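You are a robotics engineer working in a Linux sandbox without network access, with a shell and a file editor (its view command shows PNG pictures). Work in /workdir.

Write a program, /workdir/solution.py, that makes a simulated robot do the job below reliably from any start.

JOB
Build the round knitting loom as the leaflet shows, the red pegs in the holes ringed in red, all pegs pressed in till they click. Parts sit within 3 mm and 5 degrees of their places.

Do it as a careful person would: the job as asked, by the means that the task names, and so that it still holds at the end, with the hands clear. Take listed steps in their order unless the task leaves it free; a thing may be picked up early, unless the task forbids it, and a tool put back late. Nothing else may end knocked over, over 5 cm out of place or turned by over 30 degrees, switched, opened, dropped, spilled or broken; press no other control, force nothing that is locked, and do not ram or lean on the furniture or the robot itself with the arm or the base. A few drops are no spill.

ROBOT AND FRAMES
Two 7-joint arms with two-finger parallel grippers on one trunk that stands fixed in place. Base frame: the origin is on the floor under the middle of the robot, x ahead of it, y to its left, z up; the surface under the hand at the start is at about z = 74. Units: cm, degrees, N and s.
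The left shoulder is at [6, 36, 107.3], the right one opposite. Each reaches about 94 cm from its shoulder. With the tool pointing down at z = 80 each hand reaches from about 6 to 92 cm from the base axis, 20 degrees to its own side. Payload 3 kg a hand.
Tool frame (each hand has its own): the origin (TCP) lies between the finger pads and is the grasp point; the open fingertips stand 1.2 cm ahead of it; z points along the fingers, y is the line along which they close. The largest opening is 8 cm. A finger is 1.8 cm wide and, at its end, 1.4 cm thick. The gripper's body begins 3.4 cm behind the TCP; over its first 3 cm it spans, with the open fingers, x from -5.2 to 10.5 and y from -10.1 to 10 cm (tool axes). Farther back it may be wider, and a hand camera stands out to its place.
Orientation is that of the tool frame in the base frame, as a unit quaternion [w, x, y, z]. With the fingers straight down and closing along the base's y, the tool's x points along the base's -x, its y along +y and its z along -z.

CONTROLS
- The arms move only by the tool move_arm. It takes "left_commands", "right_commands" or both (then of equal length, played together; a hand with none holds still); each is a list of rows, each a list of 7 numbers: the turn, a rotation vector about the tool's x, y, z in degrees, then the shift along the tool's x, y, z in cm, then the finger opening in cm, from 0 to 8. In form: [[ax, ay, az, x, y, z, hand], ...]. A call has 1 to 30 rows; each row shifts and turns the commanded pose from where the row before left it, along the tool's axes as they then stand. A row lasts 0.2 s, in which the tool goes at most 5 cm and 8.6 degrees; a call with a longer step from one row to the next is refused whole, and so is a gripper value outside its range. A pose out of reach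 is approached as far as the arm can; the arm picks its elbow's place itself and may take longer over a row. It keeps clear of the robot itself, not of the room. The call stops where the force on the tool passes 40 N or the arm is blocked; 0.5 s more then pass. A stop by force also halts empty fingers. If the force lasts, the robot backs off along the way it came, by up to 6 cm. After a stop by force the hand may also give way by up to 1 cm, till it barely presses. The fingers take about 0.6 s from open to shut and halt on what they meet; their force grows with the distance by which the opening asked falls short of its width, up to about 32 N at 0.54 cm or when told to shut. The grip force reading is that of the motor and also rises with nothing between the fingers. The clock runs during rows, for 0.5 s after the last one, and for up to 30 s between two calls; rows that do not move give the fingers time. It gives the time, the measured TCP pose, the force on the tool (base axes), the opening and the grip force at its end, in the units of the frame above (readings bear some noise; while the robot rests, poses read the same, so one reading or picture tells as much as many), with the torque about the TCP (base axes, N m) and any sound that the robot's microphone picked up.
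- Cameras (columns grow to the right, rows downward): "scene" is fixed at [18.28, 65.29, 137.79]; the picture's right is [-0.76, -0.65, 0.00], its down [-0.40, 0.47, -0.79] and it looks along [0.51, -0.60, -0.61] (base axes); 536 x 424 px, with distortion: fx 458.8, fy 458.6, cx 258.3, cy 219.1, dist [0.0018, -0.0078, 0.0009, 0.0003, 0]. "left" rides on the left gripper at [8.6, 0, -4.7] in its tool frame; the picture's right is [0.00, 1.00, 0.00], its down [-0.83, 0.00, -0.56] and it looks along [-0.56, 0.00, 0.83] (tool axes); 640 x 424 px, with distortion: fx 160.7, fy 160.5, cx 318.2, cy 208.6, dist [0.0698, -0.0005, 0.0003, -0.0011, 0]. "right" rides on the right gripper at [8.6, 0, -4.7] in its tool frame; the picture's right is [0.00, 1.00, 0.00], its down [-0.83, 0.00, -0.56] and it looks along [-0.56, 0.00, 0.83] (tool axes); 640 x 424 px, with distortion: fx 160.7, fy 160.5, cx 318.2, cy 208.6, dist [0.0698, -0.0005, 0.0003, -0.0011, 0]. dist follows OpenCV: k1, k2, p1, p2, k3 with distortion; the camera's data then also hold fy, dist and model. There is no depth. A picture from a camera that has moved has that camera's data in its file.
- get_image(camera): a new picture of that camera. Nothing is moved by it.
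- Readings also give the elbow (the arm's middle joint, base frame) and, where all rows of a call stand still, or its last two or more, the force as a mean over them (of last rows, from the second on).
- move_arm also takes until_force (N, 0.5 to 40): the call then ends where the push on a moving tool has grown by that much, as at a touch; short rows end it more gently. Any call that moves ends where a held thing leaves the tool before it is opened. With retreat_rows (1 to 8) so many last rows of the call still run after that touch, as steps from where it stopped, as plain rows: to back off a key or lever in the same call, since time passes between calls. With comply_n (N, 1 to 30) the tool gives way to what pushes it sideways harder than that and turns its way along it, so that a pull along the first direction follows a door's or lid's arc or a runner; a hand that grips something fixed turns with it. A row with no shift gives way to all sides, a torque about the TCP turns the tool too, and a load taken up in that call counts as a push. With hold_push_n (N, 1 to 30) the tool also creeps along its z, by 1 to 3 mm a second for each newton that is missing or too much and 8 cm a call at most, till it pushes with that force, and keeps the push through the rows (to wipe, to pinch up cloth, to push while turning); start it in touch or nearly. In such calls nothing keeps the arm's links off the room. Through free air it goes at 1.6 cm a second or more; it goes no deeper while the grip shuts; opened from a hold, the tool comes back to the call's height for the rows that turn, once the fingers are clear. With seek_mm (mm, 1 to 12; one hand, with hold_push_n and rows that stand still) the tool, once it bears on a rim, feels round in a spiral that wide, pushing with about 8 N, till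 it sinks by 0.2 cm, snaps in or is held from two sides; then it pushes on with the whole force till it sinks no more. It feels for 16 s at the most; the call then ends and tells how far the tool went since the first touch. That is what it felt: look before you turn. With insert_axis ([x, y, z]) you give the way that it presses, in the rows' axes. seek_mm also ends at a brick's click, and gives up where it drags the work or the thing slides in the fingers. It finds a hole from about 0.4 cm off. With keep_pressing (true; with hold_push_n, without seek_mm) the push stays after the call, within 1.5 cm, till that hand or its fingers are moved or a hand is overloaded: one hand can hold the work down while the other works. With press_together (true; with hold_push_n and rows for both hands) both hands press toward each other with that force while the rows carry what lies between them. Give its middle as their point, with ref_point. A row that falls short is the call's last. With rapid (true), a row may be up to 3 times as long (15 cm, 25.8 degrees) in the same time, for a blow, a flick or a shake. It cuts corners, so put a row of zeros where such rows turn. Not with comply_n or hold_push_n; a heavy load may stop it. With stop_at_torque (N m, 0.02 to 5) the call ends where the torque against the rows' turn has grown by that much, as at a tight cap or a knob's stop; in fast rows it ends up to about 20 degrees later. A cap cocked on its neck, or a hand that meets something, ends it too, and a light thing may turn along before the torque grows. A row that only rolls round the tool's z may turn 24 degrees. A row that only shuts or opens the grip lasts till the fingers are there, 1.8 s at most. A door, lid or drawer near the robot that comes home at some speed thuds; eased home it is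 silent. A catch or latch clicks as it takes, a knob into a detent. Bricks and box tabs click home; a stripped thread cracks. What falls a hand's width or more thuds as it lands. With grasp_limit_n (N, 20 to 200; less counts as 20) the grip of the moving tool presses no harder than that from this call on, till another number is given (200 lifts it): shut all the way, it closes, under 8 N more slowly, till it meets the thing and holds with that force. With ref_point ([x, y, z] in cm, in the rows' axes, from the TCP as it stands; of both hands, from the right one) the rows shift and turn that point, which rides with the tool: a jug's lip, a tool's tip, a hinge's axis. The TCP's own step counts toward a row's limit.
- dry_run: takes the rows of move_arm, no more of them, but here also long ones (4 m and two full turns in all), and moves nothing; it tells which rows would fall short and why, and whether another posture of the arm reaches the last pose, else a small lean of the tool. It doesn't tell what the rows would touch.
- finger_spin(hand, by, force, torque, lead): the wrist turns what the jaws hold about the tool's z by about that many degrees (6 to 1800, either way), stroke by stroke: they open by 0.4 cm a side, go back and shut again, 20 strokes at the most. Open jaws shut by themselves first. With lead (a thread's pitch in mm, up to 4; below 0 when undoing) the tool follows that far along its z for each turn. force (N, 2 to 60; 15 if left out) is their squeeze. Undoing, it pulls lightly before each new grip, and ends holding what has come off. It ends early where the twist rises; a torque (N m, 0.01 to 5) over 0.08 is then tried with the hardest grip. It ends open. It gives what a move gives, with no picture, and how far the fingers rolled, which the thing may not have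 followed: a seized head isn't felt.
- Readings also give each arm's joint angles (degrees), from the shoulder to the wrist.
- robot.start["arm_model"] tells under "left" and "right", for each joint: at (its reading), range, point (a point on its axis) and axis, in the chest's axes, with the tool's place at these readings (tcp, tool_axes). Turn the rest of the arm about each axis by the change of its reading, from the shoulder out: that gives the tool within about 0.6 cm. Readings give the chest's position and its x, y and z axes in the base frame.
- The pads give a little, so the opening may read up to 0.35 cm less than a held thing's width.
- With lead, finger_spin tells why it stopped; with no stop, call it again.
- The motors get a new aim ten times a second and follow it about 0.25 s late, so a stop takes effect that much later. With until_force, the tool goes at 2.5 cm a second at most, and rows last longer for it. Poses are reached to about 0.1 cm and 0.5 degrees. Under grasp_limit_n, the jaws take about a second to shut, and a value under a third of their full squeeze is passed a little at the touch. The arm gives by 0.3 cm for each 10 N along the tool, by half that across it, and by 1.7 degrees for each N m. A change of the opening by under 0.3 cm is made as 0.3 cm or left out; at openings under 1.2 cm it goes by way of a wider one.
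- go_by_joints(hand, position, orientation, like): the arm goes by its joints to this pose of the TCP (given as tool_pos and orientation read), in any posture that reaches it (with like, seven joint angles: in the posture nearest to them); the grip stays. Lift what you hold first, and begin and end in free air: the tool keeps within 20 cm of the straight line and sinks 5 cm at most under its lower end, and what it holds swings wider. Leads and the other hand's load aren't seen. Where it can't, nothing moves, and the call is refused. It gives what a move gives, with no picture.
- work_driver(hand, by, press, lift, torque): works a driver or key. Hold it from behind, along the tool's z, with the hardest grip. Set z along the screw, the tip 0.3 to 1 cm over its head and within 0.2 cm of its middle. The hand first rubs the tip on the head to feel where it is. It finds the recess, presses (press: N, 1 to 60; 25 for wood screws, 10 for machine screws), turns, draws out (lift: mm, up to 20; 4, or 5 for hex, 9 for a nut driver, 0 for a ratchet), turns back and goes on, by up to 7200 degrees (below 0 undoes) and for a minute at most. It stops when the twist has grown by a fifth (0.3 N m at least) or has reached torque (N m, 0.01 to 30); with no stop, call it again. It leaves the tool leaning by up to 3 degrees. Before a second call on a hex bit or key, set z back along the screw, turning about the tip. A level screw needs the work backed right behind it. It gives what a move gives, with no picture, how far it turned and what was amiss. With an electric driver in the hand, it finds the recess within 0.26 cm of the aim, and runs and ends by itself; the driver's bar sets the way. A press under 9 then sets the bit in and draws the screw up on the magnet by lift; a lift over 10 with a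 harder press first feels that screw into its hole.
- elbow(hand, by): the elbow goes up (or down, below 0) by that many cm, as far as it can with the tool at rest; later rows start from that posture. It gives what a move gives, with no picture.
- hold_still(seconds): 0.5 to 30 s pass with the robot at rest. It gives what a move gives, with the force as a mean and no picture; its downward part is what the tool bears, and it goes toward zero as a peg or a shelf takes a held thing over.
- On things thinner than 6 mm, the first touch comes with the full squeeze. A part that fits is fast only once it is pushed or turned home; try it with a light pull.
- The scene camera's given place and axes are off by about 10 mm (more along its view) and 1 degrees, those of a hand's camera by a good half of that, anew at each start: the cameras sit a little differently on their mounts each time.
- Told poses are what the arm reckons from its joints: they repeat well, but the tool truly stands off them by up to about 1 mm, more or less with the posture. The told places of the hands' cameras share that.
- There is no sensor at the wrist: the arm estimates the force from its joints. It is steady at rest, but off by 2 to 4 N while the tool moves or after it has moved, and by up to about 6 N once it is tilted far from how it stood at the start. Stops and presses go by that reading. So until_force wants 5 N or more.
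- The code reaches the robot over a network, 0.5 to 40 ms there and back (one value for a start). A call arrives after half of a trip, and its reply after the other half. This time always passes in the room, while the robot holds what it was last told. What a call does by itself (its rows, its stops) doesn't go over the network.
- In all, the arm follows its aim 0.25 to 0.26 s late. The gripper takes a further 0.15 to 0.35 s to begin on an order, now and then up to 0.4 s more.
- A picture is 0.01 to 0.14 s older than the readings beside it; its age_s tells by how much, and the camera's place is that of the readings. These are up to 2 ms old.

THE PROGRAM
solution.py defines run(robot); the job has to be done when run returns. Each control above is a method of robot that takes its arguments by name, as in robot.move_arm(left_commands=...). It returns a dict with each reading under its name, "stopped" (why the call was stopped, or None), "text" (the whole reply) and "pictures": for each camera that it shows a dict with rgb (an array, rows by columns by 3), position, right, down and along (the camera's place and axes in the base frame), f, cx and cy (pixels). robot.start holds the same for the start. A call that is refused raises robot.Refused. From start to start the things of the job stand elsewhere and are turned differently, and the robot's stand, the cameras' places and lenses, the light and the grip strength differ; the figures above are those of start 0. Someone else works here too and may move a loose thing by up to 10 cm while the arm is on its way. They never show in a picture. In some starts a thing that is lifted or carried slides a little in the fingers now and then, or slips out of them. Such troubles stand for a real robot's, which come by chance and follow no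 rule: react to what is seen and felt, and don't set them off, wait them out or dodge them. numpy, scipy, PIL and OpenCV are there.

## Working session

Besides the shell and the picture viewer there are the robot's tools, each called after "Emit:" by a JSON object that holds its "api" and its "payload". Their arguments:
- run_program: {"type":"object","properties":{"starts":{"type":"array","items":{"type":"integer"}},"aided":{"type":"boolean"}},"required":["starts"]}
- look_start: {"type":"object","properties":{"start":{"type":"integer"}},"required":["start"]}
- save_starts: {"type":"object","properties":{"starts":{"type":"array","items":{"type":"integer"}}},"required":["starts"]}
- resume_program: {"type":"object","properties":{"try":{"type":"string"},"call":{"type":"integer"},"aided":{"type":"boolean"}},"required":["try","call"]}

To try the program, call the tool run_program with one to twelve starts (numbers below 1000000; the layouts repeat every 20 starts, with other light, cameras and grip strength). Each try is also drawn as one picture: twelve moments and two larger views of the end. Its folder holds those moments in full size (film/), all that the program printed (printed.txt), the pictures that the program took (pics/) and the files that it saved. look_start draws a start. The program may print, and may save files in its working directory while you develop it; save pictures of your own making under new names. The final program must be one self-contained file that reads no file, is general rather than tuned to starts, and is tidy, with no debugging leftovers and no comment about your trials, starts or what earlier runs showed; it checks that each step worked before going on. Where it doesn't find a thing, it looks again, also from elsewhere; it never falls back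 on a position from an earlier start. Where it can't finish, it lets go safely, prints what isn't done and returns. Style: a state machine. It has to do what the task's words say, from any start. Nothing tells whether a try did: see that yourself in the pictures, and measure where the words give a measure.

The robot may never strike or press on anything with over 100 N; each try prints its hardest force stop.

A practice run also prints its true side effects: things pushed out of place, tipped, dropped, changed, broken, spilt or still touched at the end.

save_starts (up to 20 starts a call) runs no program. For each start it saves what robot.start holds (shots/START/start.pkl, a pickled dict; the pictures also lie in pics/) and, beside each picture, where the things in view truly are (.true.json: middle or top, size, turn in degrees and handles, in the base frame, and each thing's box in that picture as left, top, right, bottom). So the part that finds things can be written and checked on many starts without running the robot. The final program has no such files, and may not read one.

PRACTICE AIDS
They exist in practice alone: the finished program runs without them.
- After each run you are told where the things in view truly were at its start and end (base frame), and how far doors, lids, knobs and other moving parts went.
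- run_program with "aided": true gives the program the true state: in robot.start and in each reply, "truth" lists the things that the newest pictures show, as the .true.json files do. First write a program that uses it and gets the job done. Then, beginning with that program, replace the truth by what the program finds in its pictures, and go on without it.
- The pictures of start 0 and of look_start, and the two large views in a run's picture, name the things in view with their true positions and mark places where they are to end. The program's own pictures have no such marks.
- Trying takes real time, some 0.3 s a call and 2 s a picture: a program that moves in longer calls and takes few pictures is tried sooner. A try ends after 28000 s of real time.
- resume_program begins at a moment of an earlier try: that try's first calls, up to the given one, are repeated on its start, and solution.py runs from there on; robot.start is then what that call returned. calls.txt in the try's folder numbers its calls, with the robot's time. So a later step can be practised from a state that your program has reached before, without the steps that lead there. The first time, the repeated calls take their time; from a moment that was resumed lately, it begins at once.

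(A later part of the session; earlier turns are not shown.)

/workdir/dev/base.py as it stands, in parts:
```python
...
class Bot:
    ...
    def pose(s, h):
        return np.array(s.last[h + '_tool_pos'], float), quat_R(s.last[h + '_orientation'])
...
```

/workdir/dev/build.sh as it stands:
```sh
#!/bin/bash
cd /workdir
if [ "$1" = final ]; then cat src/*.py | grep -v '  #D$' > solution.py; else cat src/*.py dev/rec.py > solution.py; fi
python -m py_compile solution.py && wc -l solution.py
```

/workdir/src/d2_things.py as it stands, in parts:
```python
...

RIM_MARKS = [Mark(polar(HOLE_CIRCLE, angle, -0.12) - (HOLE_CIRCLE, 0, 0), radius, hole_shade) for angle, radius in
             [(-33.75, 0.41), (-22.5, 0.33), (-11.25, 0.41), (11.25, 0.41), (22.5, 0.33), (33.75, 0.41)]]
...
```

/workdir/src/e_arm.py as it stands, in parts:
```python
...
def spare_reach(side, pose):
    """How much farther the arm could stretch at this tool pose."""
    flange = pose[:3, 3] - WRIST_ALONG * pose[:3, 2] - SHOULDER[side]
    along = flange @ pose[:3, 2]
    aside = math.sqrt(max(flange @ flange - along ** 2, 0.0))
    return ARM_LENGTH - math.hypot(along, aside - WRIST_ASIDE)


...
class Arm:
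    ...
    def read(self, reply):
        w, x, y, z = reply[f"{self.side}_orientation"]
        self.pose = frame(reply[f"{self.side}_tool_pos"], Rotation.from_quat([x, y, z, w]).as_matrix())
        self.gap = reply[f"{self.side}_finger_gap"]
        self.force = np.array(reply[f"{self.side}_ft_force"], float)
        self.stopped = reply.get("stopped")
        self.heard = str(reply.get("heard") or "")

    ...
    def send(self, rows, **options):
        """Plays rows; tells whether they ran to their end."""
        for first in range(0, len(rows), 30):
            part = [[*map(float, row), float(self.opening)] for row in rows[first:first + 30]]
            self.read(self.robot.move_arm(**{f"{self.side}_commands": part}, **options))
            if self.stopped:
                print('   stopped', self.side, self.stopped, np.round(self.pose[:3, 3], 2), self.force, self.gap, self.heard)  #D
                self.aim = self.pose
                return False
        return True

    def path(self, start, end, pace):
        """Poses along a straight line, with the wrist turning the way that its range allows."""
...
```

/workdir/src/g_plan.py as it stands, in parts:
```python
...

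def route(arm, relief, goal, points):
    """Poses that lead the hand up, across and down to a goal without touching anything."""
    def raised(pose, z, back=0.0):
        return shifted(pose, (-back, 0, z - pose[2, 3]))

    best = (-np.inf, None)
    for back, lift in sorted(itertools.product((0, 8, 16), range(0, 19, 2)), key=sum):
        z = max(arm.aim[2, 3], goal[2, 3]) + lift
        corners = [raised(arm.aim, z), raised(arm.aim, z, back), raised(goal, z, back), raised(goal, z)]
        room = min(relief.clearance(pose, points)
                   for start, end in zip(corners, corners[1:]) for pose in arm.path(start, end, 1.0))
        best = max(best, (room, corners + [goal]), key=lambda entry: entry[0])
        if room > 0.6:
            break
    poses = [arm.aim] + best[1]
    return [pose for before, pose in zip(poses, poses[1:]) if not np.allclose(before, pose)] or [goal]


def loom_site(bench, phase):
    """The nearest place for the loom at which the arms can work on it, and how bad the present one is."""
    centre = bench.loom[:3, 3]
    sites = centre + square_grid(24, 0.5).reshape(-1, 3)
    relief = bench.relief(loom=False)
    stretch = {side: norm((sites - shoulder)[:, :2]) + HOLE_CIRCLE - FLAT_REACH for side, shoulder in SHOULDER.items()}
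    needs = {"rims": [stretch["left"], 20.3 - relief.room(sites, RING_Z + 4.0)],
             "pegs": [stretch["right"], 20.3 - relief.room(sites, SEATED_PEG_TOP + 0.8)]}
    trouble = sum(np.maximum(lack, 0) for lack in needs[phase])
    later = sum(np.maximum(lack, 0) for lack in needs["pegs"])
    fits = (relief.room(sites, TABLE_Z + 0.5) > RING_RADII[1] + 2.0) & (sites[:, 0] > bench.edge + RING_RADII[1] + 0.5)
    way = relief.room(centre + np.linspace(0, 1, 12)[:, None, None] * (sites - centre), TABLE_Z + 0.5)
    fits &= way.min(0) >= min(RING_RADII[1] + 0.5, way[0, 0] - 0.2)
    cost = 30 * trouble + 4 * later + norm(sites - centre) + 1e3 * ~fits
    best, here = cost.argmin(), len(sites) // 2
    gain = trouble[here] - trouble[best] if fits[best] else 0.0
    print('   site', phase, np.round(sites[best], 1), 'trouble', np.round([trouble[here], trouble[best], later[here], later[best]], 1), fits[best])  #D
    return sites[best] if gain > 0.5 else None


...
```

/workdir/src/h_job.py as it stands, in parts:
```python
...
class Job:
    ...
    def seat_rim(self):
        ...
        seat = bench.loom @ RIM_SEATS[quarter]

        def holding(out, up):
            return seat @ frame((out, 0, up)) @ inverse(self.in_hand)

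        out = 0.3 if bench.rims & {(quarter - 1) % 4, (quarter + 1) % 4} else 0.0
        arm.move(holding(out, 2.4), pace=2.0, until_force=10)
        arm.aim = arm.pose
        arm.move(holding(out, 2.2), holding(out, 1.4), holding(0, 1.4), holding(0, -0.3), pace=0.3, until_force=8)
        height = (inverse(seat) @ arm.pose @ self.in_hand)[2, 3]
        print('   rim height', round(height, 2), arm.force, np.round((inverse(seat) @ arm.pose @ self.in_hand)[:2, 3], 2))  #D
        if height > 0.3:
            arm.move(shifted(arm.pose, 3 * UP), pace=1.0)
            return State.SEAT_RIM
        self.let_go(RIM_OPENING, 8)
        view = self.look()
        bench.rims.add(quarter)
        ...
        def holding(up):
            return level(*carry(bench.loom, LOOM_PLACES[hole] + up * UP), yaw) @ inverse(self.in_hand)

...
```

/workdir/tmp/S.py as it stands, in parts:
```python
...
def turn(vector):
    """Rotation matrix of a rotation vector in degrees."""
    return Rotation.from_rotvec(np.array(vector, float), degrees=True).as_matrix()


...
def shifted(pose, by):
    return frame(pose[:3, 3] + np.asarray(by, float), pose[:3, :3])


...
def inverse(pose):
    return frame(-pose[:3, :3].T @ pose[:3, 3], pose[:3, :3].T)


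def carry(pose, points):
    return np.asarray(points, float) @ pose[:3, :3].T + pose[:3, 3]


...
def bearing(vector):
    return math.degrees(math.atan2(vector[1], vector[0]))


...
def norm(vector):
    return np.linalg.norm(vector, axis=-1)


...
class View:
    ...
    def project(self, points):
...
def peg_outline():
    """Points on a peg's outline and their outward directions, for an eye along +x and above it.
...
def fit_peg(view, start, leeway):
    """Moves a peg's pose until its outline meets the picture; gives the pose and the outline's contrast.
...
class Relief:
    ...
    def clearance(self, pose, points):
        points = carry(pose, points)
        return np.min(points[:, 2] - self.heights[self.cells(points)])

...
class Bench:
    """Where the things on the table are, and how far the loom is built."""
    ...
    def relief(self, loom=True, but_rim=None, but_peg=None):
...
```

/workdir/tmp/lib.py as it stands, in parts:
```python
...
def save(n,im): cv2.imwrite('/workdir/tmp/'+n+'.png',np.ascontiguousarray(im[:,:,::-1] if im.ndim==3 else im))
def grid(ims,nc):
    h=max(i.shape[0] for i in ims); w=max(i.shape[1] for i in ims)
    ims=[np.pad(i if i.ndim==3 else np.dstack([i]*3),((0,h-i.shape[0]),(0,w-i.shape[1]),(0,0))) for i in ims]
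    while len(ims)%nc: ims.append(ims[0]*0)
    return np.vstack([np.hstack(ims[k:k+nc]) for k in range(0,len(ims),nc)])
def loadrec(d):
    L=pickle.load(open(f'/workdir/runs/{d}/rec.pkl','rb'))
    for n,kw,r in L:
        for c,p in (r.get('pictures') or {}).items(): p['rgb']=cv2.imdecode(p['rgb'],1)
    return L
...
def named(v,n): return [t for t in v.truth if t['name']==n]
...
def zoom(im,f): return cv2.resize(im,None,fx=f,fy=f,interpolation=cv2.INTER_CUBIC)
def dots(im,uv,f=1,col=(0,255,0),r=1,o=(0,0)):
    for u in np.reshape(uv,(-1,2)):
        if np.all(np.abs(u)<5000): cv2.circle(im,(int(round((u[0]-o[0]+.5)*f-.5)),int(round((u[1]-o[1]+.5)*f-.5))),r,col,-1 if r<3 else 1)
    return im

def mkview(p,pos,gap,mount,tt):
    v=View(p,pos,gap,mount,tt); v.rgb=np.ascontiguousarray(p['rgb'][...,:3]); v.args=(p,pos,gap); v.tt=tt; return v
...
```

View /workdir/tmp/o.png

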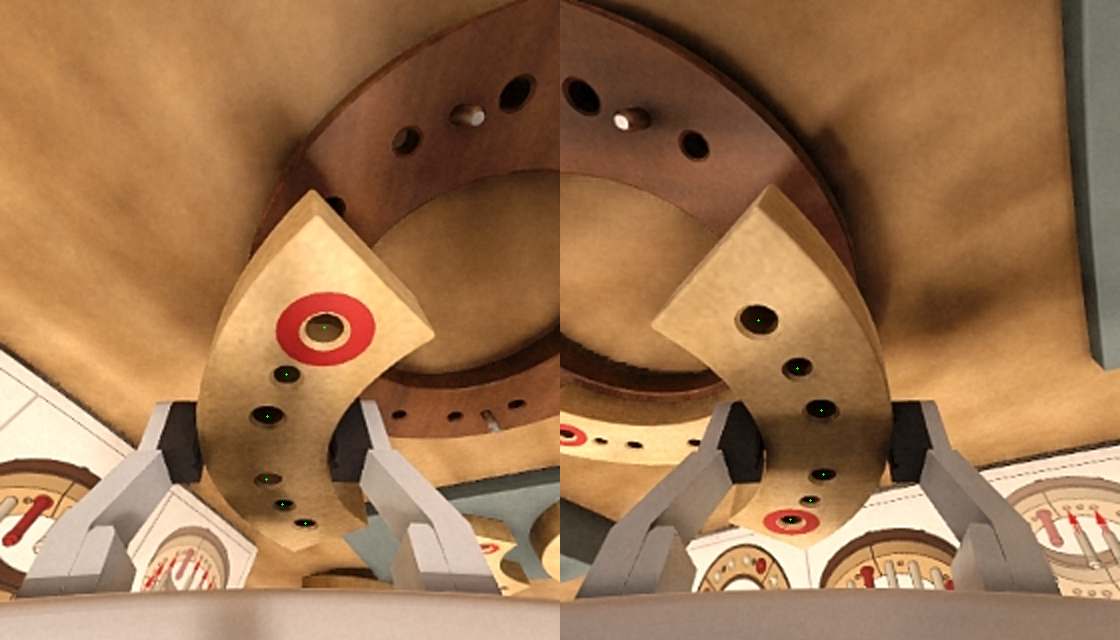

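```bash
cd /workdir && python - <<'E'
s=open('src/g_plan.py').read()
i=s.index('def route'); j=s.index('def loom_site')
s=s[:i]+'''def route(arm, relief, goal, points):
    """Poses that lead the hand up, across and down to a goal, within reach and without touching anything."""
    def raised(pose, z, back=0.0):
        return shifted(pose, (-back, 0, max(z - pose[2, 3], 0)))

    best = (-np.inf, None)
    for back, lift in sorted(itertools.product((0, 8, 16), range(0, 23, 2)), key=sum):
        z = min(arm.aim[2, 3], goal[2, 3]) + lift
        corners = [raised(arm.aim, z), raised(arm.aim, z, back), raised(goal, z, back), raised(goal, z)]
        room = min(min(relief.clearance(pose, points), spare_reach(arm.side, pose) + 0.3)
                   for start, end in zip(corners, corners[1:]) for pose in arm.path(start, end, 1.0))
        best = max(best, (room, corners + [goal]), key=lambda entry: entry[0])
        if room > 0.6:
            break
    if best[0] <= 0.6: print('   tight route', round(best[0], 2))  #D
    poses = [arm.aim] + best[1]
    return [pose for before, pose in zip(poses, poses[1:]) if not np.allclose(before, pose)] or [goal]


'''+s[j:]
open('src/g_plan.py','w').write(s)
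s=open('src/d2_things.py').read()
s=s.replace("angle, -0.12)","angle, -0.05)")
open('src/d2_things.py','w').write(s)
s=open('src/h_job.py').read()
s=s.replace("holding(0, -0.3), pace=0.3, until_force=8)","holding(0, -0.3), pace=0.3, until_force=20)")
open('src/h_job.py','w').write(s)
s=open('src/e_arm.py').read()
s=s.replace("print('   stopped', self.side, self.stopped,","print('   stopped', self.side, self.stopped[11:75],")
open('src/e_arm.py','w').write(s)
E
dev/build.sh
```

```text
1449 solution.py
```

Emit:
{"api": "run_program", "payload": {"starts": [40,41], "aided": true}}

```text
start 40: the program ran to its end; ended at 691 s after 386 calls; force stops 0; side effects: none; picture: runs/010_start40/film.png
truly, at the start (base frame, cm): loom base ring middle [66.0, 5.8, 75.4], turned -121.0 degrees; quarter rim middle [54.2, 36.6, 76.0], turned -95.0 degrees; quarter rim middle [61.2, 36.0, 76.0], turned -95.0 degrees; quarter rim middle [68.2, 35.5, 76.0], turned -95.0 degrees; quarter rim middle [82.0, 41.1, 75.7], turned 153.0 degrees; loom peg middle [60.9, -16.9, 77.9], turned -94.0 degrees; loom peg middle [65.7, -17.2, 77.9], turned -94.0 degrees; loom peg middle [70.5, -17.4, 77.9], turned -94.0 degrees; loom peg middle [75.3, -17.7, 77.9], turned -94.0 degrees; loom peg middle [75.0, -22.5, 77.9], turned -94.0 degrees; loom peg middle [60.6, -21.7, 77.9], turned -94.0 degrees; loom peg middle [65.4, -21.9, 77.9], turned -94.0 degrees; loom peg middle [70.2, -22.2, 77.9], turned -94.0 degrees; loom peg middle [69.9, -27.0, 77.9], turned -94.0 degrees; loom peg middle [74.7, -27.3, 77.9], turned -94.0 degrees; loom peg middle [60.3, -26.4, 77.9], turned -94.0 degrees
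truly, at the end (base frame, cm): loom base ring middle [62.7, 4.0, 75.4], turned -126.0 degrees; quarter rim middle [67.1, 10.1, 76.5], turned -36.0 degrees; quarter rim middle [68.8, -0.5, 76.5], turned -126.0 degrees; quarter rim middle [58.2, -2.2, 76.5], turned 144.0 degrees; quarter rim middle [56.5, 8.4, 76.5], turned 54.0 degrees; loom peg middle [70.6, 6.9, 78.2], turned -88.0 degrees; loom peg middle [54.2, 4.3, 78.2], turned -51.0 degrees; loom peg middle [62.3, -4.5, 78.2], turned -74.0 degrees; loom peg middle [71.2, 3.6, 78.2], turned -83.0 degrees; loom peg middle [65.6, -4.0, 78.2], turned -78.0 degrees; loom peg middle [71.4, 23.9, 74.7], turned 81.0 degrees; loom peg middle [54.9, 7.5, 78.2], turned -65.0 degrees; loom peg middle [59.1, -3.8, 78.1], turned -43.0 degrees; loom peg middle [54.7, 1.0, 78.2], turned -68.0 degrees; loom peg middle [70.4, 0.4, 78.2], turned -54.0 degrees; loom peg middle [66.2, 11.7, 78.1], turned -12.0 degrees
 386 Done: the loom is built.

start 41: the program ran to its end; ended at 525 s after 287 calls; force stops 1, the hardest at 40 N; side effects: loom peg is still touched; picture: runs/010_start41/film.png
truly, at the start (base frame, cm): loom base ring middle [70.8, -6.3, 75.4], turned 178.0 degrees; quarter rim middle [55.5, 29.3, 76.0], turned -84.0 degrees; quarter rim middle [62.5, 30.0, 76.0], turned -84.0 degrees; quarter rim middle [69.4, 30.7, 76.0], turned -84.0 degrees; quarter rim middle [84.9, 34.6, 75.5], turned -18.0 degrees; loom peg middle [59.0, -24.0, 77.9], turned -86.0 degrees; loom peg middle [63.8, -23.7, 77.9], turned -86.0 degrees; loom peg middle [68.6, -23.4, 77.9], turned -86.0 degrees; loom peg middle [73.3, -23.1, 77.9], turned -86.0 degrees; loom peg middle [73.7, -27.9, 77.9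], turned -86.0 degrees; loom peg middle [59.3, -28.8, 77.9], turned -86.0 degrees; loom peg middle [64.1, -28.5, 77.9], turned -86.0 degrees; loom peg middle [68.9, -28.2, 77.9], turned -86.0 degrees; loom peg middle [69.2, -33.0, 77.9], turned -86.0 degrees; loom peg middle [74.0, -32.7, 77.9], turned -86.0 degrees; loom peg middle [59.6, -33.6, 77.9], turned -86.0 degrees
truly, at the end (base frame, cm): loom base ring middle [64.1, -2.1, 75.4], turned 170.0 degrees; quarter rim middle [71.5, -3.5, 76.5], turned -101.0 degrees; quarter rim middle [56.7, -0.8, 76.5], turned 80.0 degrees; quarter rim middle [65.5, 5.3, 76.5], turned -11.0 degrees; quarter rim middle [62.7, -9.6, 76.5], turned 169.0 degrees; loom peg middle [70.2, -8.1, 78.2], turned -84.0 degrees; loom peg middle [37.9, -51.0, 101.1], turned -98.0 degrees; loom peg middle [68.6, -23.4, 77.9], turned -86.0 degrees; loom peg middle [73.3, -23.1, 77.9], turned -86.0 degrees; loom peg middle [58.2, -8.2, 78.2], turned -73.0 degrees; loom peg middle [72.0, -5.3, 78.2], turned -53.0 degrees; loom peg middle [64.0, 6.4, 78.2], turned -15.0 degrees; loom peg middle [68.9, -28.2, 77.9], turned -86.0 degrees; loom peg middle [58.0, 3.8, 78.2], turned -63.0 degrees; loom peg middle [74.0, -32.7, 77.9], turned -86.0 degrees; loom peg middle [72.6, -2.0, 78.2], turned -74.0 degrees
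 287 Not done: 7 pegs are not seated
```

```bash
cd /workdir && cat > tmp/tr.sh <<'E'
#!/bin/bash
# usage: tr.sh run from to [pattern to drop]
awk -v a=${2:-0} -v b=${3:-9999} '$1>=a && $1<=b' /workdir/runs/$1/trace.txt | grep -vE "${4:-CHOOSE| rim [0-9]+ }" | sed 's/  */ /g; s/(left hand): //; s/(right hand): //; s/the force on the tool changed by as much as was as/force/' | cut -c1-150
E
chmod +x tmp/tr.sh; tmp/tr.sh 010_start40 30 400 'CHOOSE| rim [0-9]+ |PICK_|SEAT_|plan |gripped|follow' | head -150
```

```text
 31 rim height 0.09 [-3.1 2.1 6.8] [ 0.04 -0.04]
 35 rim seated 6 [ 0.01 -0.03 -0.03]
 37 rim at [55.17 36.52 76.83] [-0. 0. 1.] -4 grip [-0. 0. -0.1] [ 0. -0. 0.] 0
 45 stopped left row 15 the force on the tool changed by as much as [70.46 13.02 78.19] [-0.4 0.4 -0.1] 3.87 
 45 rim height 0.93 [-0.4 0.4 -0.1] [0. 0.05]
 50 rim height -0.01 [-3.6 1.9 7.8] [0.03 0.08]
 54 rim seated 6 [ 0.01 0.04 -0.03]
 56 rim at [69.11 35.33 76.72] [-0.01 -0.01 1. ] -4 grip [-0. 0. -0.1] [ 0. -0. 0.] 2
 64 rim height 0.03 [-2.3 1.9 7. ] [ 0.02 -0.02]
 68 rim seated 6 [-0.01 -0.01 -0.04]
 70 FIND_RIMS
 78 rim at [84.05 35.36 76.36] [ 0.09 -0.03 1. ] -127 grip [-0.2 -1.5 -0.1] [ 0. -0. 0.] 1
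 86 rim height 0.08 [-2.9 1.5 8.2] [-0. -0.09]
 90 rim seated 6 [-0.01 -0.08 0.08]
 90 SLIDE_LOOM
 90 site pegs [63.6 3.9 75.7] trouble [3.1 0. 3.1 0. ] True
 100 SLIDE_LOOM
 100 site pegs [63.6 3.7 75.7] trouble [0. 0. 0. 0.] True
 100 FIND_PEGS
 103 slab 0.83
 103 pegs 0.9 wwwrrwwwwrwwwwrw
 105 head red
 111 held peg 1.0 head [-0.03 -0.01 -0.03] tip [-0.03 -0.01 -0.03]
 113 entered 1.14 [-0.4 -3. 3.7]
 114 pressed -0.0 [-3.9 -5.2 11.9] 'snap'
 119 head red
 125 held peg 1.0 head [-0. -0.01 -0.03] tip [-0. -0.01 -0.03]
 127 entered 1.09 [-0.5 -0.9 3.1]
 128 pressed -0.03 [-4. -4.8 11.6] 'snap'
 133 head red
 139 held peg 0.99 head [-0.01 -0.01 -0. ] tip [ 0.03 -0.01 0. ]
 141 entered 1.18 [ 2.1 -1.9 2.9]
 142 pressed -0.01 [-1.4 -4.5 13.8] 'snap'
 147 head red
 153 held peg 1.0 head [ 0. 0.01 -0.03] tip [-0. 0.01 -0.03]
 155 entered 1.2 [-1. -3.2 3.6]
 156 pressed -0.02 [-4.5 -5.3 13.5] 'snap'
 161 head white
 167 held peg 0.78 head [-0.08 -0.02 -0. ] tip [-0.04 -0.02 0. ]
 169 stopped right row 9 the force on the tool changed by as much as [69.47 9.96 80.94] [-0.1 -2.8 -3.8] 1.22 
 169 entered 1.45 [-0.1 -2.8 -3.8]
 170 pressed 0.2 [-3.9 -5.8 6.9] ''
 173 PRESS_PEG
 176 pressed head 0.16 [-3.4 -4.7 15.1] 'snap'
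 179 head white
 185 held peg 0.75 head [-0.05 -0.02 -0. ] tip [-0.05 -0.02 0. ]
 187 entered 1.15 [-1.5 0.7 1. ]
 188 pressed 0.06 [-6.4 -2.3 12.9] 'snap'
 193 head white
 199 held peg 0.61 head [-0.82 -0.2 0.14] tip [-1.14 -0.19 0.15]
 201 stopped right row 6 the force on the tool changed by as much as [64.64 12.52 81.81] [ 0.3 -0.9 -0.3] 1.21 
 201 entered 2.53 [ 0.3 -0.9 -0.3]
 202 sought 2.3 [ 2.2 -2.1 4.5] [ 0.44 -0.11] 
 205 held peg 0.65 head [-0.8 -0.1 0.02] tip [-0.86 -0.1 0.03]
 207 stopped right row 3 the force on the tool changed by as much as [65.6 12.81 82.55] [-1.1 -3.1 0.4] 1.22 
 207 entered 3.28 [-1.1 -3.1 0.4]
 208 stopped right row 3 it sank and bears again, or is held from two [65.47 12.38 81.73] [-1.1 -2.6 1.2] 1.22 
 208 sought 2.46 [-1.1 -2.6 1.2] [-0.14 -0.35] 
 211 held peg 0.65 head [ 0.3 -0.12 0.01] tip [-0.68 -0.12 0.09]
 213 stopped right row 5 the force on the tool changed by as much as [65.8 13.05 82.6 ] [-0.9 -1.9 0.2] 1.22 
 213 entered 3.08 [-0.9 -1.9 0.2]
 214 stopped right row 3 it sank and bears again, or is held from two [65.21 13.59 81.69] [-0.8 -0.5 -0.4] 1.21 
 214 sought 2.17 [-0.8 -0.5 -0.4] [-0.55 0.62] 
 217 held peg 0.55 head [-0.23 -0.21 -0.84] tip [-0.52 -0.21 -0.83]
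 219 stopped right row 8 the force on the tool changed by as much as [66.15 13.18 82.64] [-0.8 -1.7 0.5] 1.21 
 219 entered 2.19 [-0.8 -1.7 0.5]
 220 sought 2.27 [-2.9 2.8 7.9] [0.54 0.16] 
 223 held peg 0.59 head [-0.65 -0.21 -0.4 ] tip [-0.71 -0.21 -0.4 ]
 225 stopped right row 9 the force on the tool changed by as much as [66.82 13.34 82.82] [ 0.4 -1.6 -0.1] 1.21 
 225 entered 1.95 [ 0.4 -1.6 -0.1]
 226 sought 1.98 [2.7 0.4 7.3] [-0.39 -0.45] 
 229 held peg 0.65 head [-0.6 -0.2 0.16] tip [-1.09 -0.19 0.18]
 231 stopped right row 9 the force on the tool changed by as much as [67.18 13.36 82.96] [ 0.7 -2.1 1.2] 1.21 
 231 entered 1.99 [ 0.7 -2.1 1.2]
 232 sought 1.99 [ 2.5 -1.2 9.8] [-0.15 -0.5 ] 
 235 held peg 0.72 head [ 0.15 -0.06 -0.92] tip [-0.24 -0.06 -0.91]
 237 entered 0.97 [ 1.2 -2.2 -0.8]
 238 pressed 0.84 [-2.7 -5.4 18.3] ''
 241 PRESS_PEG
 244 pressed head -1.01 [-0.1 -2.7 0.2] ''
 245 PRESS_PEG
 248 pressed head -0.97 [ 0.7 -2.4 0.7] ''
 251 head white
 257 held peg 0.81 head [-0.09 -0.03 0. ] tip [-0.09 -0.03 -0. ]
 259 stopped right row 8 the force on the tool changed by as much as [57.73 9.99 81.62] [ 0. -1.6 -0.8] 1.21 
 259 entered 2.17 [ 0. -1.6 -0.8]
 260 stopped right row 3 it sank and bears again, or is held from two [57.71 9.99 80.26] [ 1.2 -2.1 -0.3] 1.21 
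 260 sought 0.81 [ 1.2 -2.1 -0.3] [-0.09 -0.04] 
 261 pressed -0.01 [-3.4 -6.3 10.8] 'snap'
 266 head white
 272 held peg 0.78 head [-0.04 -0.03 -0. ] tip [-0.04 -0.03 -0. ]
 274 entered 1.06 [-0.9 -2.8 2.8]
 275 pressed -0.0 [-3.6 -5. 12.5] 'snap'
 280 head white
 286 held peg 0.7 head [-0.44 -0.06 -0.35] tip [-0.34 -0.06 -0.35]
 288 stopped right row 5 the force on the tool changed by as much as [55.25 4.36 82.42] [ 0.5 -1.3 0.5] 1.21 
 288 entered 2.7 [ 0.5 -1.3 0.5]
 289 stopped right row 3 it sank and bears again, or is held from two [55.07 4.1 80.82] [ 1. -2.2 1.7] 1.21 
 289 sought 1.1 [ 1. -2.2 1.7] [-0.14 -0.18] 
 290 pressed 0.31 [-4.5 -7.7 17.7] 'snap'
 295 head white
 301 held peg 0.74 head [-0.08 0. -0. ] tip [-0.04 0. 0. ]
 301 FIND_LOOM
 303 find loom 0.9 62.653671696371774 3.8892521708917753 53.559104599477735
 305 held peg 0.76 head [-0.05 -0.01 0.02] tip [-0.01 -0.01 0.03]
 307 stopped right row 7 the force on the tool changed by as much as [56.53 -1.59 81.62] [-1.1 -2.6 0.1] 1.22 
 307 entered 2.2 [-1.1 -2.6 0.1]
 308 stopped right row 3 it sank and bears again, or is held from two [56.54 -1.64 80.19] [ 0. -3. 2.9] 1.22 
 308 sought 0.77 [ 0. -3. 2.9] [ 0.01 -0.06] 
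 309 pressed 0.03 [-4.9 -6.3 13.1] 'snap'
 314 head white
 320 held peg 0.83 head [-0.1 -0.02 0. ] tip [-0.1 -0.02 0. ]
 322 stopped right row 8 the force on the tool changed by as much as [59.14 -3.76 81.06] [ 0.4 -2.4 0.1] 1.22 
 322 entered 1.71 [ 0.4 -2.4 0.1]
 323 stopped right row 3 it sank and bears again, or is held from two [59.11 -3.78 80.11] [-0.2 -1.6 1.1] 1.22 
 323 sought 0.76 [-0.2 -1.6 1.1] [ 0.02 -0.11] 
 324 pressed -0.0 [-3.8 -3.3 9.6] 'snap'
 329 head white
 335 held peg 0.61 head [-0.41 -0.04 -0.63] tip [-0.27 -0.04 -0.63]
 337 stopped right row 10 the force on the tool changed by as much as [62.04 -4.32 81.29] [-1.4 -2.5 -1.9] 1.22 
 337 entered 1.28 [-1.4 -2.5 -1.9]
 338 pressed 0.03 [-3.5 -4.8 9.3] 'snap'
 343 head white
 349 held peg 0.88 head [-0.1 -0.03 0.02] tip [-0.06 -0.03 0.03]
 351 stopped right row 10 the force on the tool changed by as much as [68.31 -2.35 80.75] [-0.1 -2.5 -1.7] 1.21 
 351 entered 1.3 [-0.1 -2.5 -1.7]
 352 pressed 0.14 [-3.7 -5.3 9.4] 'snap'
 357 head white
 363 held peg 0.93 head [-0.12 -0.02 0.02] tip [-0.08 -0.02 0.03]
 365 entered 1.12 [ 1.3 -1. 3.6]
 366 pressed 0.05 [-1.5 -3.1 13.4] 'snap'
 371 head white
 377 held peg 0.74 head [-0.06 -0.01 -0. ] tip [-0.16 -0.01 0. ]
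 379 entered 1.12 [ 1.1 -4.5 0.9]
 380 pressed -0.01 [-2.2 -6.2 10. ] 'snap'
 383 INSPECT
 385 inspect -w--rwwwrwwwrwww
 385 FINISH
 386 Done: the loom is built. 
```

```bash
cd /workdir/tmp && cat >> lib.py <<'E'
def rviews(run):
    """views of a program run, with the mount and state that the program had"""
    L=loadrec(run); out={}; last=L[0][2]
    for i,(n,kw,r) in enumerate(L):
        if n=='get_image' and 'state' in r:
            h=kw['camera']; st=r['state']
            v=mkview(r['pictures'][h],last[h+'_tool_pos'],last[h+'_finger_gap'],st['mount'],st['tone']); v.side=h; v.truth=r.get('truth') or []; v.call=i; v.st=st; v.gap=last[h+'_finger_gap']
            v.bench=Bench(); vars(v.bench).update(st['bench']); out[i]=v
        elif 't' in r: last=r
    return out
def label(im,t): im=np.ascontiguousarray(im).copy(); cv2.putText(im,str(t),(3,14),0,0.5,(0,255,0)); return im
E
cat > t.py <<'E'
from lib import *
ims=[]
for run,calls in (('010_start40',(167,185,199,205,286,335)),('010_start41',None)):
    V=rviews(run)
    H=[c for c,v in V.items() if v.side=='right' and v.st['load']]
    for c in calls or H[4:10]:
        v=V[c]; ih=v.st['in_hand']
        t=[t for t in named(v,'loom peg') if t['centre'][2]>80]
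        print(c,[(carry(inverse(v.tool),t['centre']),t['tilt']) for t in t],carry(ih,(0,0,-3.25)))
        p,cc=fit_peg(v,v.tool@ih,(0.8,0.15,1.0,15)); pts,_=peg_outline(); pts=pts@turn((0,0,bearing(carry(inverse(p),v.eye)))).T
        o=(285,200); im=zoom(v.rgb[200:385,285:355],3).copy()
        ims.append(label(dots(im,v.project(carry(p,pts)),3,o=o),c))
save('o',grid(ims,6))
E
python t.py; ./tr.sh 010_start41 100 400 'CHOOSE| rim [0-9]+ |PICK_|SEAT_|plan |gripped|follow|head [rw]|stopped.*force' | tail -52
```

```text
167 [] [-0.06  0.    1.34]
185 [(array([ 0.06, -0.1 ,  1.35]), 0)] [0.07 0.   1.25]
199 [(array([ 0.11, -0.04,  1.2 ]), 0)] [0.13 0.   1.22]
205 [(array([ 0.09, -0.1 ,  1.23]), 6)] [ 1.11 -0.19  1.08]
286 [(array([ 0.11, -0.01,  1.88]), 1)] [-0.   -0.01  1.23]
335 [(array([0.33, 0.11, 1.88]), 2)] [0.03 0.02 1.24]
158 [(array([-0.1 , -0.16,  1.26]), 0)] [-0.02  0.    1.24]
176 [(array([-0.03, -0.08,  1.14]), 0)] [-0.01  0.01  1.21]
194 [] [0.03 0.01 1.3 ]
208 [] [ 0.03 -0.01  1.24]
226 [(array([-0.09, -0.1 ,  1.23]), 0)] [0.01 0.01 1.25]
240 [(array([-0.03, -0.05,  1.19]), 0)] [ 0.   -0.01  1.18]
 164 PRESS_PEG
 167 pressed head 0.05 [-4.2 -2.9 17.5] 'snap'
 176 held peg 0.75 head [-0.03 -0.02 0.02] tip [-0.05 -0.02 0.03]
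 178 entered 1.32 [-0.7 -0.5 0.4]
 179 pressed 0.24 [-4.2 -2.7 11.5] ''
 182 PRESS_PEG
 185 pressed head 0.03 [-3.3 -4. 17.2] 'snap'
 194 held peg 0.76 head [-0.04 -0.04 0.02] tip [-0.04 -0.04 0.02]
 196 entered 1.09 [-0.2 0.7 5.4]
 197 pressed -0.01 [-3.3 -1. 14.1] 'snap'
 208 held peg 0.8 head [ 0. -0.01 0.04] tip [ 0. -0.01 0.04]
 210 entered 1.33 [-1. -1.5 -1.3]
 211 pressed 0.21 [-4.4 -4. 10.9] ''
 214 PRESS_PEG
 217 pressed head 0.03 [-6.7 -5. 19.4] 'snap'
 226 held peg 0.7 head [ 0. -0.02 0.06] tip [ 0. -0.02 0.06]
 228 entered 1.06 [-0.7 -1.7 5.2]
 229 pressed 0.01 [-4.8 -4.9 14.3] 'snap'
 240 held peg 0.62 head [-1.02 -0.02 0.03] tip [-0.91 -0.02 0.03]
 242 entered 2.43 [-1. -1.7 2.7]
 243 sought 2.39 [-0.6 -5.4 10.9] [-0.4 0.24] 
 246 held peg 0.63 head [-0.62 0.02 0.23] tip [-0.76 0.02 0.23]
 248 entered 3.24 [-2.4 -1.4 3.5]
 249 stopped right row 3 it sank and bears again, or is held from two [61.49 4.6 81.7 ] [-1.9 -1.3 3.8] 1.25 
 249 sought 2.61 [-1.9 -1.3 3.8] [-0.02 0.07] 
 252 held peg 0.67 head [-0.41 0.08 0.14] tip [-0.62 0.08 0.15]
 254 entered 3.56 [-3.2 -2.6 4.1]
 255 stopped right row 3 it sank and bears again, or is held from two [61.62 4.34 81.7 ] [-1.8 -1.3 3.1] 1.25 
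 255 sought 2.68 [-1.8 -1.3 3.1] [-0.38 -0.17] 
 258 held peg 0.6 head [-0.1 0.08 0.02] tip [-0.26 0.08 0.02]
 260 entered 3.53 [-2.5 -2. 4.2]
 261 stopped right row 3 it sank and bears again, or is held from two [61.83 5.06 81.68] [-1.6 -1. 4.3] 1.25 
 261 sought 2.63 [-1.6 -1. 4.3] [-0.63 0.3 ] 
 264 held peg 0.66 head [-0.01 0.19 -0.72] tip [ 0.18 0.19 -0.71]
 266 entered 3.46 [-1.5 -1.6 2.8]
 267 stopped right row 3 it sank and bears again, or is held from two [62.68 4.79 82.57] [-1.4 -1.8 3.3] 1.25 
 267 sought 2.86 [-1.4 -1.8 3.3] [ 0.03 -0.2 ] 
 270 held peg 0.69 head [-0.32 -0.11 -0.02] tip [-0.23 -0.11 -0.02]
 272 entered 3.57 [-2.4 -4. 4.5]
 273 stopped right row 3 it sank and bears again, or is held from two [63.2 4.83 82.62] [-3. -2.7 4.1] 1.25 
 273 sought 2.92 [-3. -2.7 4.1] [ 0.28 -0.33] 
 276 held peg 0.74 head [-0.03 -0. 0.02] tip [ 0.01 -0. 0.03]
 278 entered 3.61 [-2.6 -4.2 5.1]
 279 stopped right row 3 it sank and bears again, or is held from two [62.93 5.11 82.57] [-0.6 -1.1 3.4] 1.25 
 279 sought 2.92 [-0.6 -1.1 3.4] [-0.14 -0.27] 
 282 held peg 0.76 head [0.06 0.05 0.02] tip [0.02 0.05 0.03]
 284 entered 3.62 [-2.4 -2.9 4.1]
 285 stopped right row 3 it sank and bears again, or is held from two [63.13 5.32 82.58] [-1.8 -2.3 2.6] 1.25 
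 285 sought 2.93 [-1.8 -2.3 2.6] [-0. -0.31] 
 286 GIVE_UP
 286 FINISH
 287 Not done: 7 pegs are not seated
```

View /workdir/tmp/o.png

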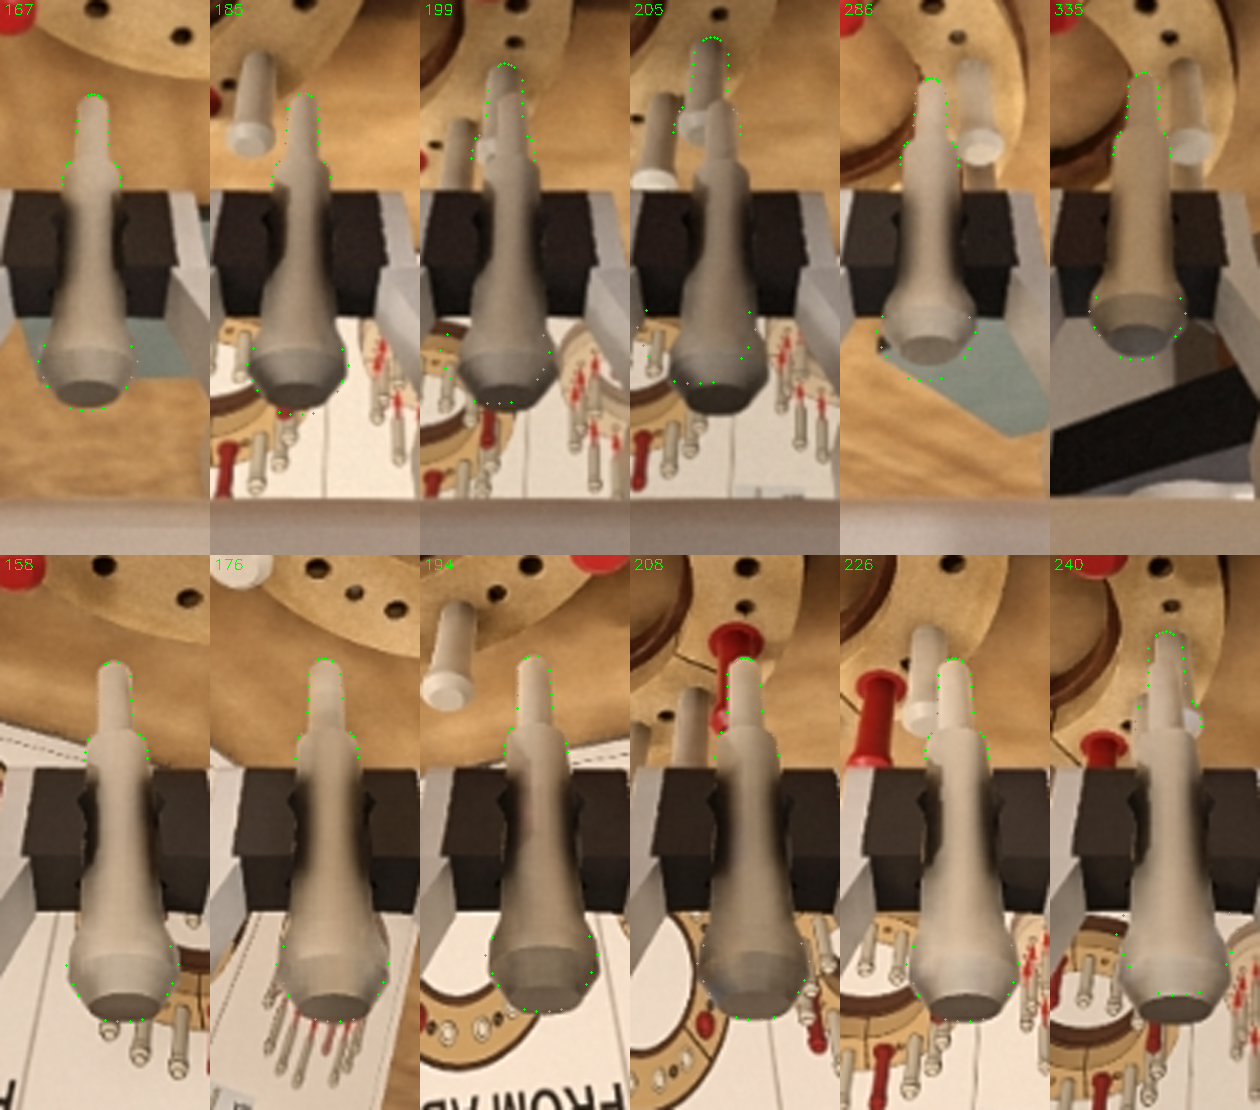

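```bash
cd /workdir && tmp/tr.sh 010_start40 0 30 'CHOOSE|sight|slab|leaflet|edge| ring ' | head -40; grep -h "held rim" runs/010*/trace.txt; tmp/tr.sh 010_start40 68 80 XX; cd tmp; cat >> lib.py <<'E'
def events(run):
    """jumps of things in the truth between calls"""
    L=loadrec(run); prev=None
    for i,(n,kw,r) in enumerate(L):
        T=r.get('truth')
        if not T: continue
        cur=[(t['name'],np.array(t['centre']),t['yaw'],t['tilt']) for t in T]
        if prev is not None:
            hands=[np.array(last[h+'_tool_pos']) for h in ('left','right')]+[np.array(r[h+'_tool_pos']) for h in ('left','right') if 't' in r]
            for nme,c,y,tl in cur:
                d=min([(norm(c-q[1]),k) for k,q in enumerate(prev) if q[0]==nme] or [(99,0)])
                if d[0]>0.8 and min(norm(c-h) for h in hands)>4.5: print(run,i,nme,c,y,tl,'nearest before',prev[d[1]][1:])
        prev=cur
        if 't' in r: last=r
E
python -c "
from lib import *
events('010_start40'); events('010_start41')"
```

```text
 0 SURVEY
 3 survey 43.736412116117336 [(array([85.2, 6.2]), -6), (array([64.4, 34.4]), -6), (array([ 67.2, -23.8]), -4)]
 3 CALIBRATE
 9 calib [ 0.3 -0.14 -1.04 -0.51 0.21 -0.1 ] [0.22 0.32 0.8 ]
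 9 grain [-0.21 -0.13 0.15 0.49 0.1 -0.19 -0.23 -0.23]
 9 survey 43.27263477066336 [(array([86., 7.]), -6), (array([64.4, 36. ]), -4), (array([ 66.8, -24.6]), 2)]
 9 SLIDE_LOOM
 9 site rims [63. 4.8 75.7] trouble [0. 0. 3. 0.] True
 9 CALIBRATE
 16 calib [ 0.11 -0.18 -0.59 -0.21 0.31 -0.31] [0.21 0.36 0.7 ]
 16 grain [ 0.48 0.16 -0.15 -0.19 -0.24 -0.24 -0.14 0.15]
 16 FIND_RIMS
 19 rim 401 [67.7 30.8] 0.94 6
 19 rim 370 [60.6 31.3] 0.93 6
 19 rim 354 [53.4 31.9] 0.94 6
 21 rim 293 [67.3 30.6] 0.95 6
 21 rim 417 [78.4 43.8] 0.92 6
 21 PICK_RIM
 21 plan rim 0.5
 23 rim 367 [67.6 30.9] 0.93 6
 23 rim 412 [60.4 31.5] 0.88 6
 23 rim 432 [53.2 32.1] 0.9 6
 23 rim at [62.11 35.96 76.62] [-0.02 -0.02 1. ] -4 grip [-0. 0. -0.1] [ 0. -0. 0.] 3
 26 gripped 3.89 [ 1. -1.2 -0.3] [-0. 0.02 0.04]
 27 SEAT_RIM
 29 held rim 6 [ 0.07 -0.28 0.2 -1.53 0.39 -0.33]
 29 follow 11 / 11 [65.95 5.69 75.69] 59.3
  29    held rim 6 [ 0.07 -0.28  0.2  -1.53  0.39 -0.33]
  43    held rim 6 [ 0.02  0.2  -0.06 -0.09  0.14 -0.38]
  48    held rim 6 [-0.    0.02  0.02  0.43 -0.05  0.51]
  62    held rim 6 [ 0.05 -0.02  0.04  0.12 -1.08  0.12]
  84    held rim 5 [-0.04 -0.1  -0.03  0.25 -0.33  0.71]
  38    held rim 6 [ 0.05  0.08  0.06  0.01 -0.4  -0.  ]
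  52    held rim 6 [ 0.02 -0.06 -0.12 -1.21 -0.94 -0.1 ]
  66    held rim 6 [ 0.06  0.12 -0.02 -0.65 -0.09 -0.01]
  81    held rim 6 [-0.09  0.04 -0.04  0.19 -0.96 -0.19]
 68 follow 20 / 20 [65.97 5.82 75.67] 59.6
 68 rim seated 6 [-0.01 -0.01 -0.04]
 68 CHOOSE
 68 PICK_RIM
 68 plan rim 0.2
 70 rim 412 [81.4 39.1] 0.87 6
 70 FIND_RIMS
 76 rim 342 [81.6 39.1] 0.86 6
 76 CHOOSE
 76 PICK_RIM
 76 plan rim 1.2
 78 rim 428 [81.4 39.1] 0.89 6
 78 rim at [84.05 35.36 76.36] [ 0.09 -0.03 1. ] -127 grip [-0.2 -1.5 -0.1] [ 0. -0. 0.] 1
010_start40 19 loom peg [ 65.1 -26.7  77.9] -94.0 0 nearest before (array([ 60.3, -26.4,  77.9]), -94.0, 0)
010_start40 43 loom peg [ 75.  -22.5  77.9] -94.0 0 nearest before (array([ 70.2, -22.2,  77.9]), -94.0, 0)
010_start40 56 loom peg [ 65.1 -26.7  77.9] -94.0 0 nearest before (array([ 60.3, -26.4,  77.9]), -94.0, 0)
010_start40 68 loom peg [ 75.  -22.5  77.9] -94.0 0 nearest before (array([ 70.2, -22.2,  77.9]), -94.0, 0)
010_start40 69 quarter rim [84.6 36.  75.4] 142.0 6 nearest before (array([82. , 41.1, 75.7]), 153.0, 8)
010_start40 70 loom peg [ 65.1 -26.7  77.9] -94.0 0 nearest before (array([ 60.3, -26.4,  77.9]), -94.0, 0)
010_start40 84 loom peg [ 75.  -22.5  77.9] -94.0 0 nearest before (array([ 70.2, -22.2,  77.9]), -94.0, 0)
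010_start40 96 loom base ring [63.6  3.8 75.5] -121.0 0 nearest before (array([66. ,  5.9, 75.5]), -121.0, 0)
010_start40 96 quarter rim [67.6 10.2 76.5] -31.0 0 nearest before (array([69.9, 12.3, 76.5]), -31.0, 0)
010_start40 96 quarter rim [70.1 -0.2 76.5] -121.0 0 nearest before (array([72.5,  2. , 76.5]), -121.0, 0)
010_start40 96 quarter rim [57.2  7.7 76.5] 59.0 0 nearest before (array([59.5,  9.7, 76.5]), 60.0, 0)
010_start40 240 loom peg [71.3 23.7 74.7] 81.0 88 nearest before (array([67.5, 13.3, 81.8]), -78.0, 26)
```

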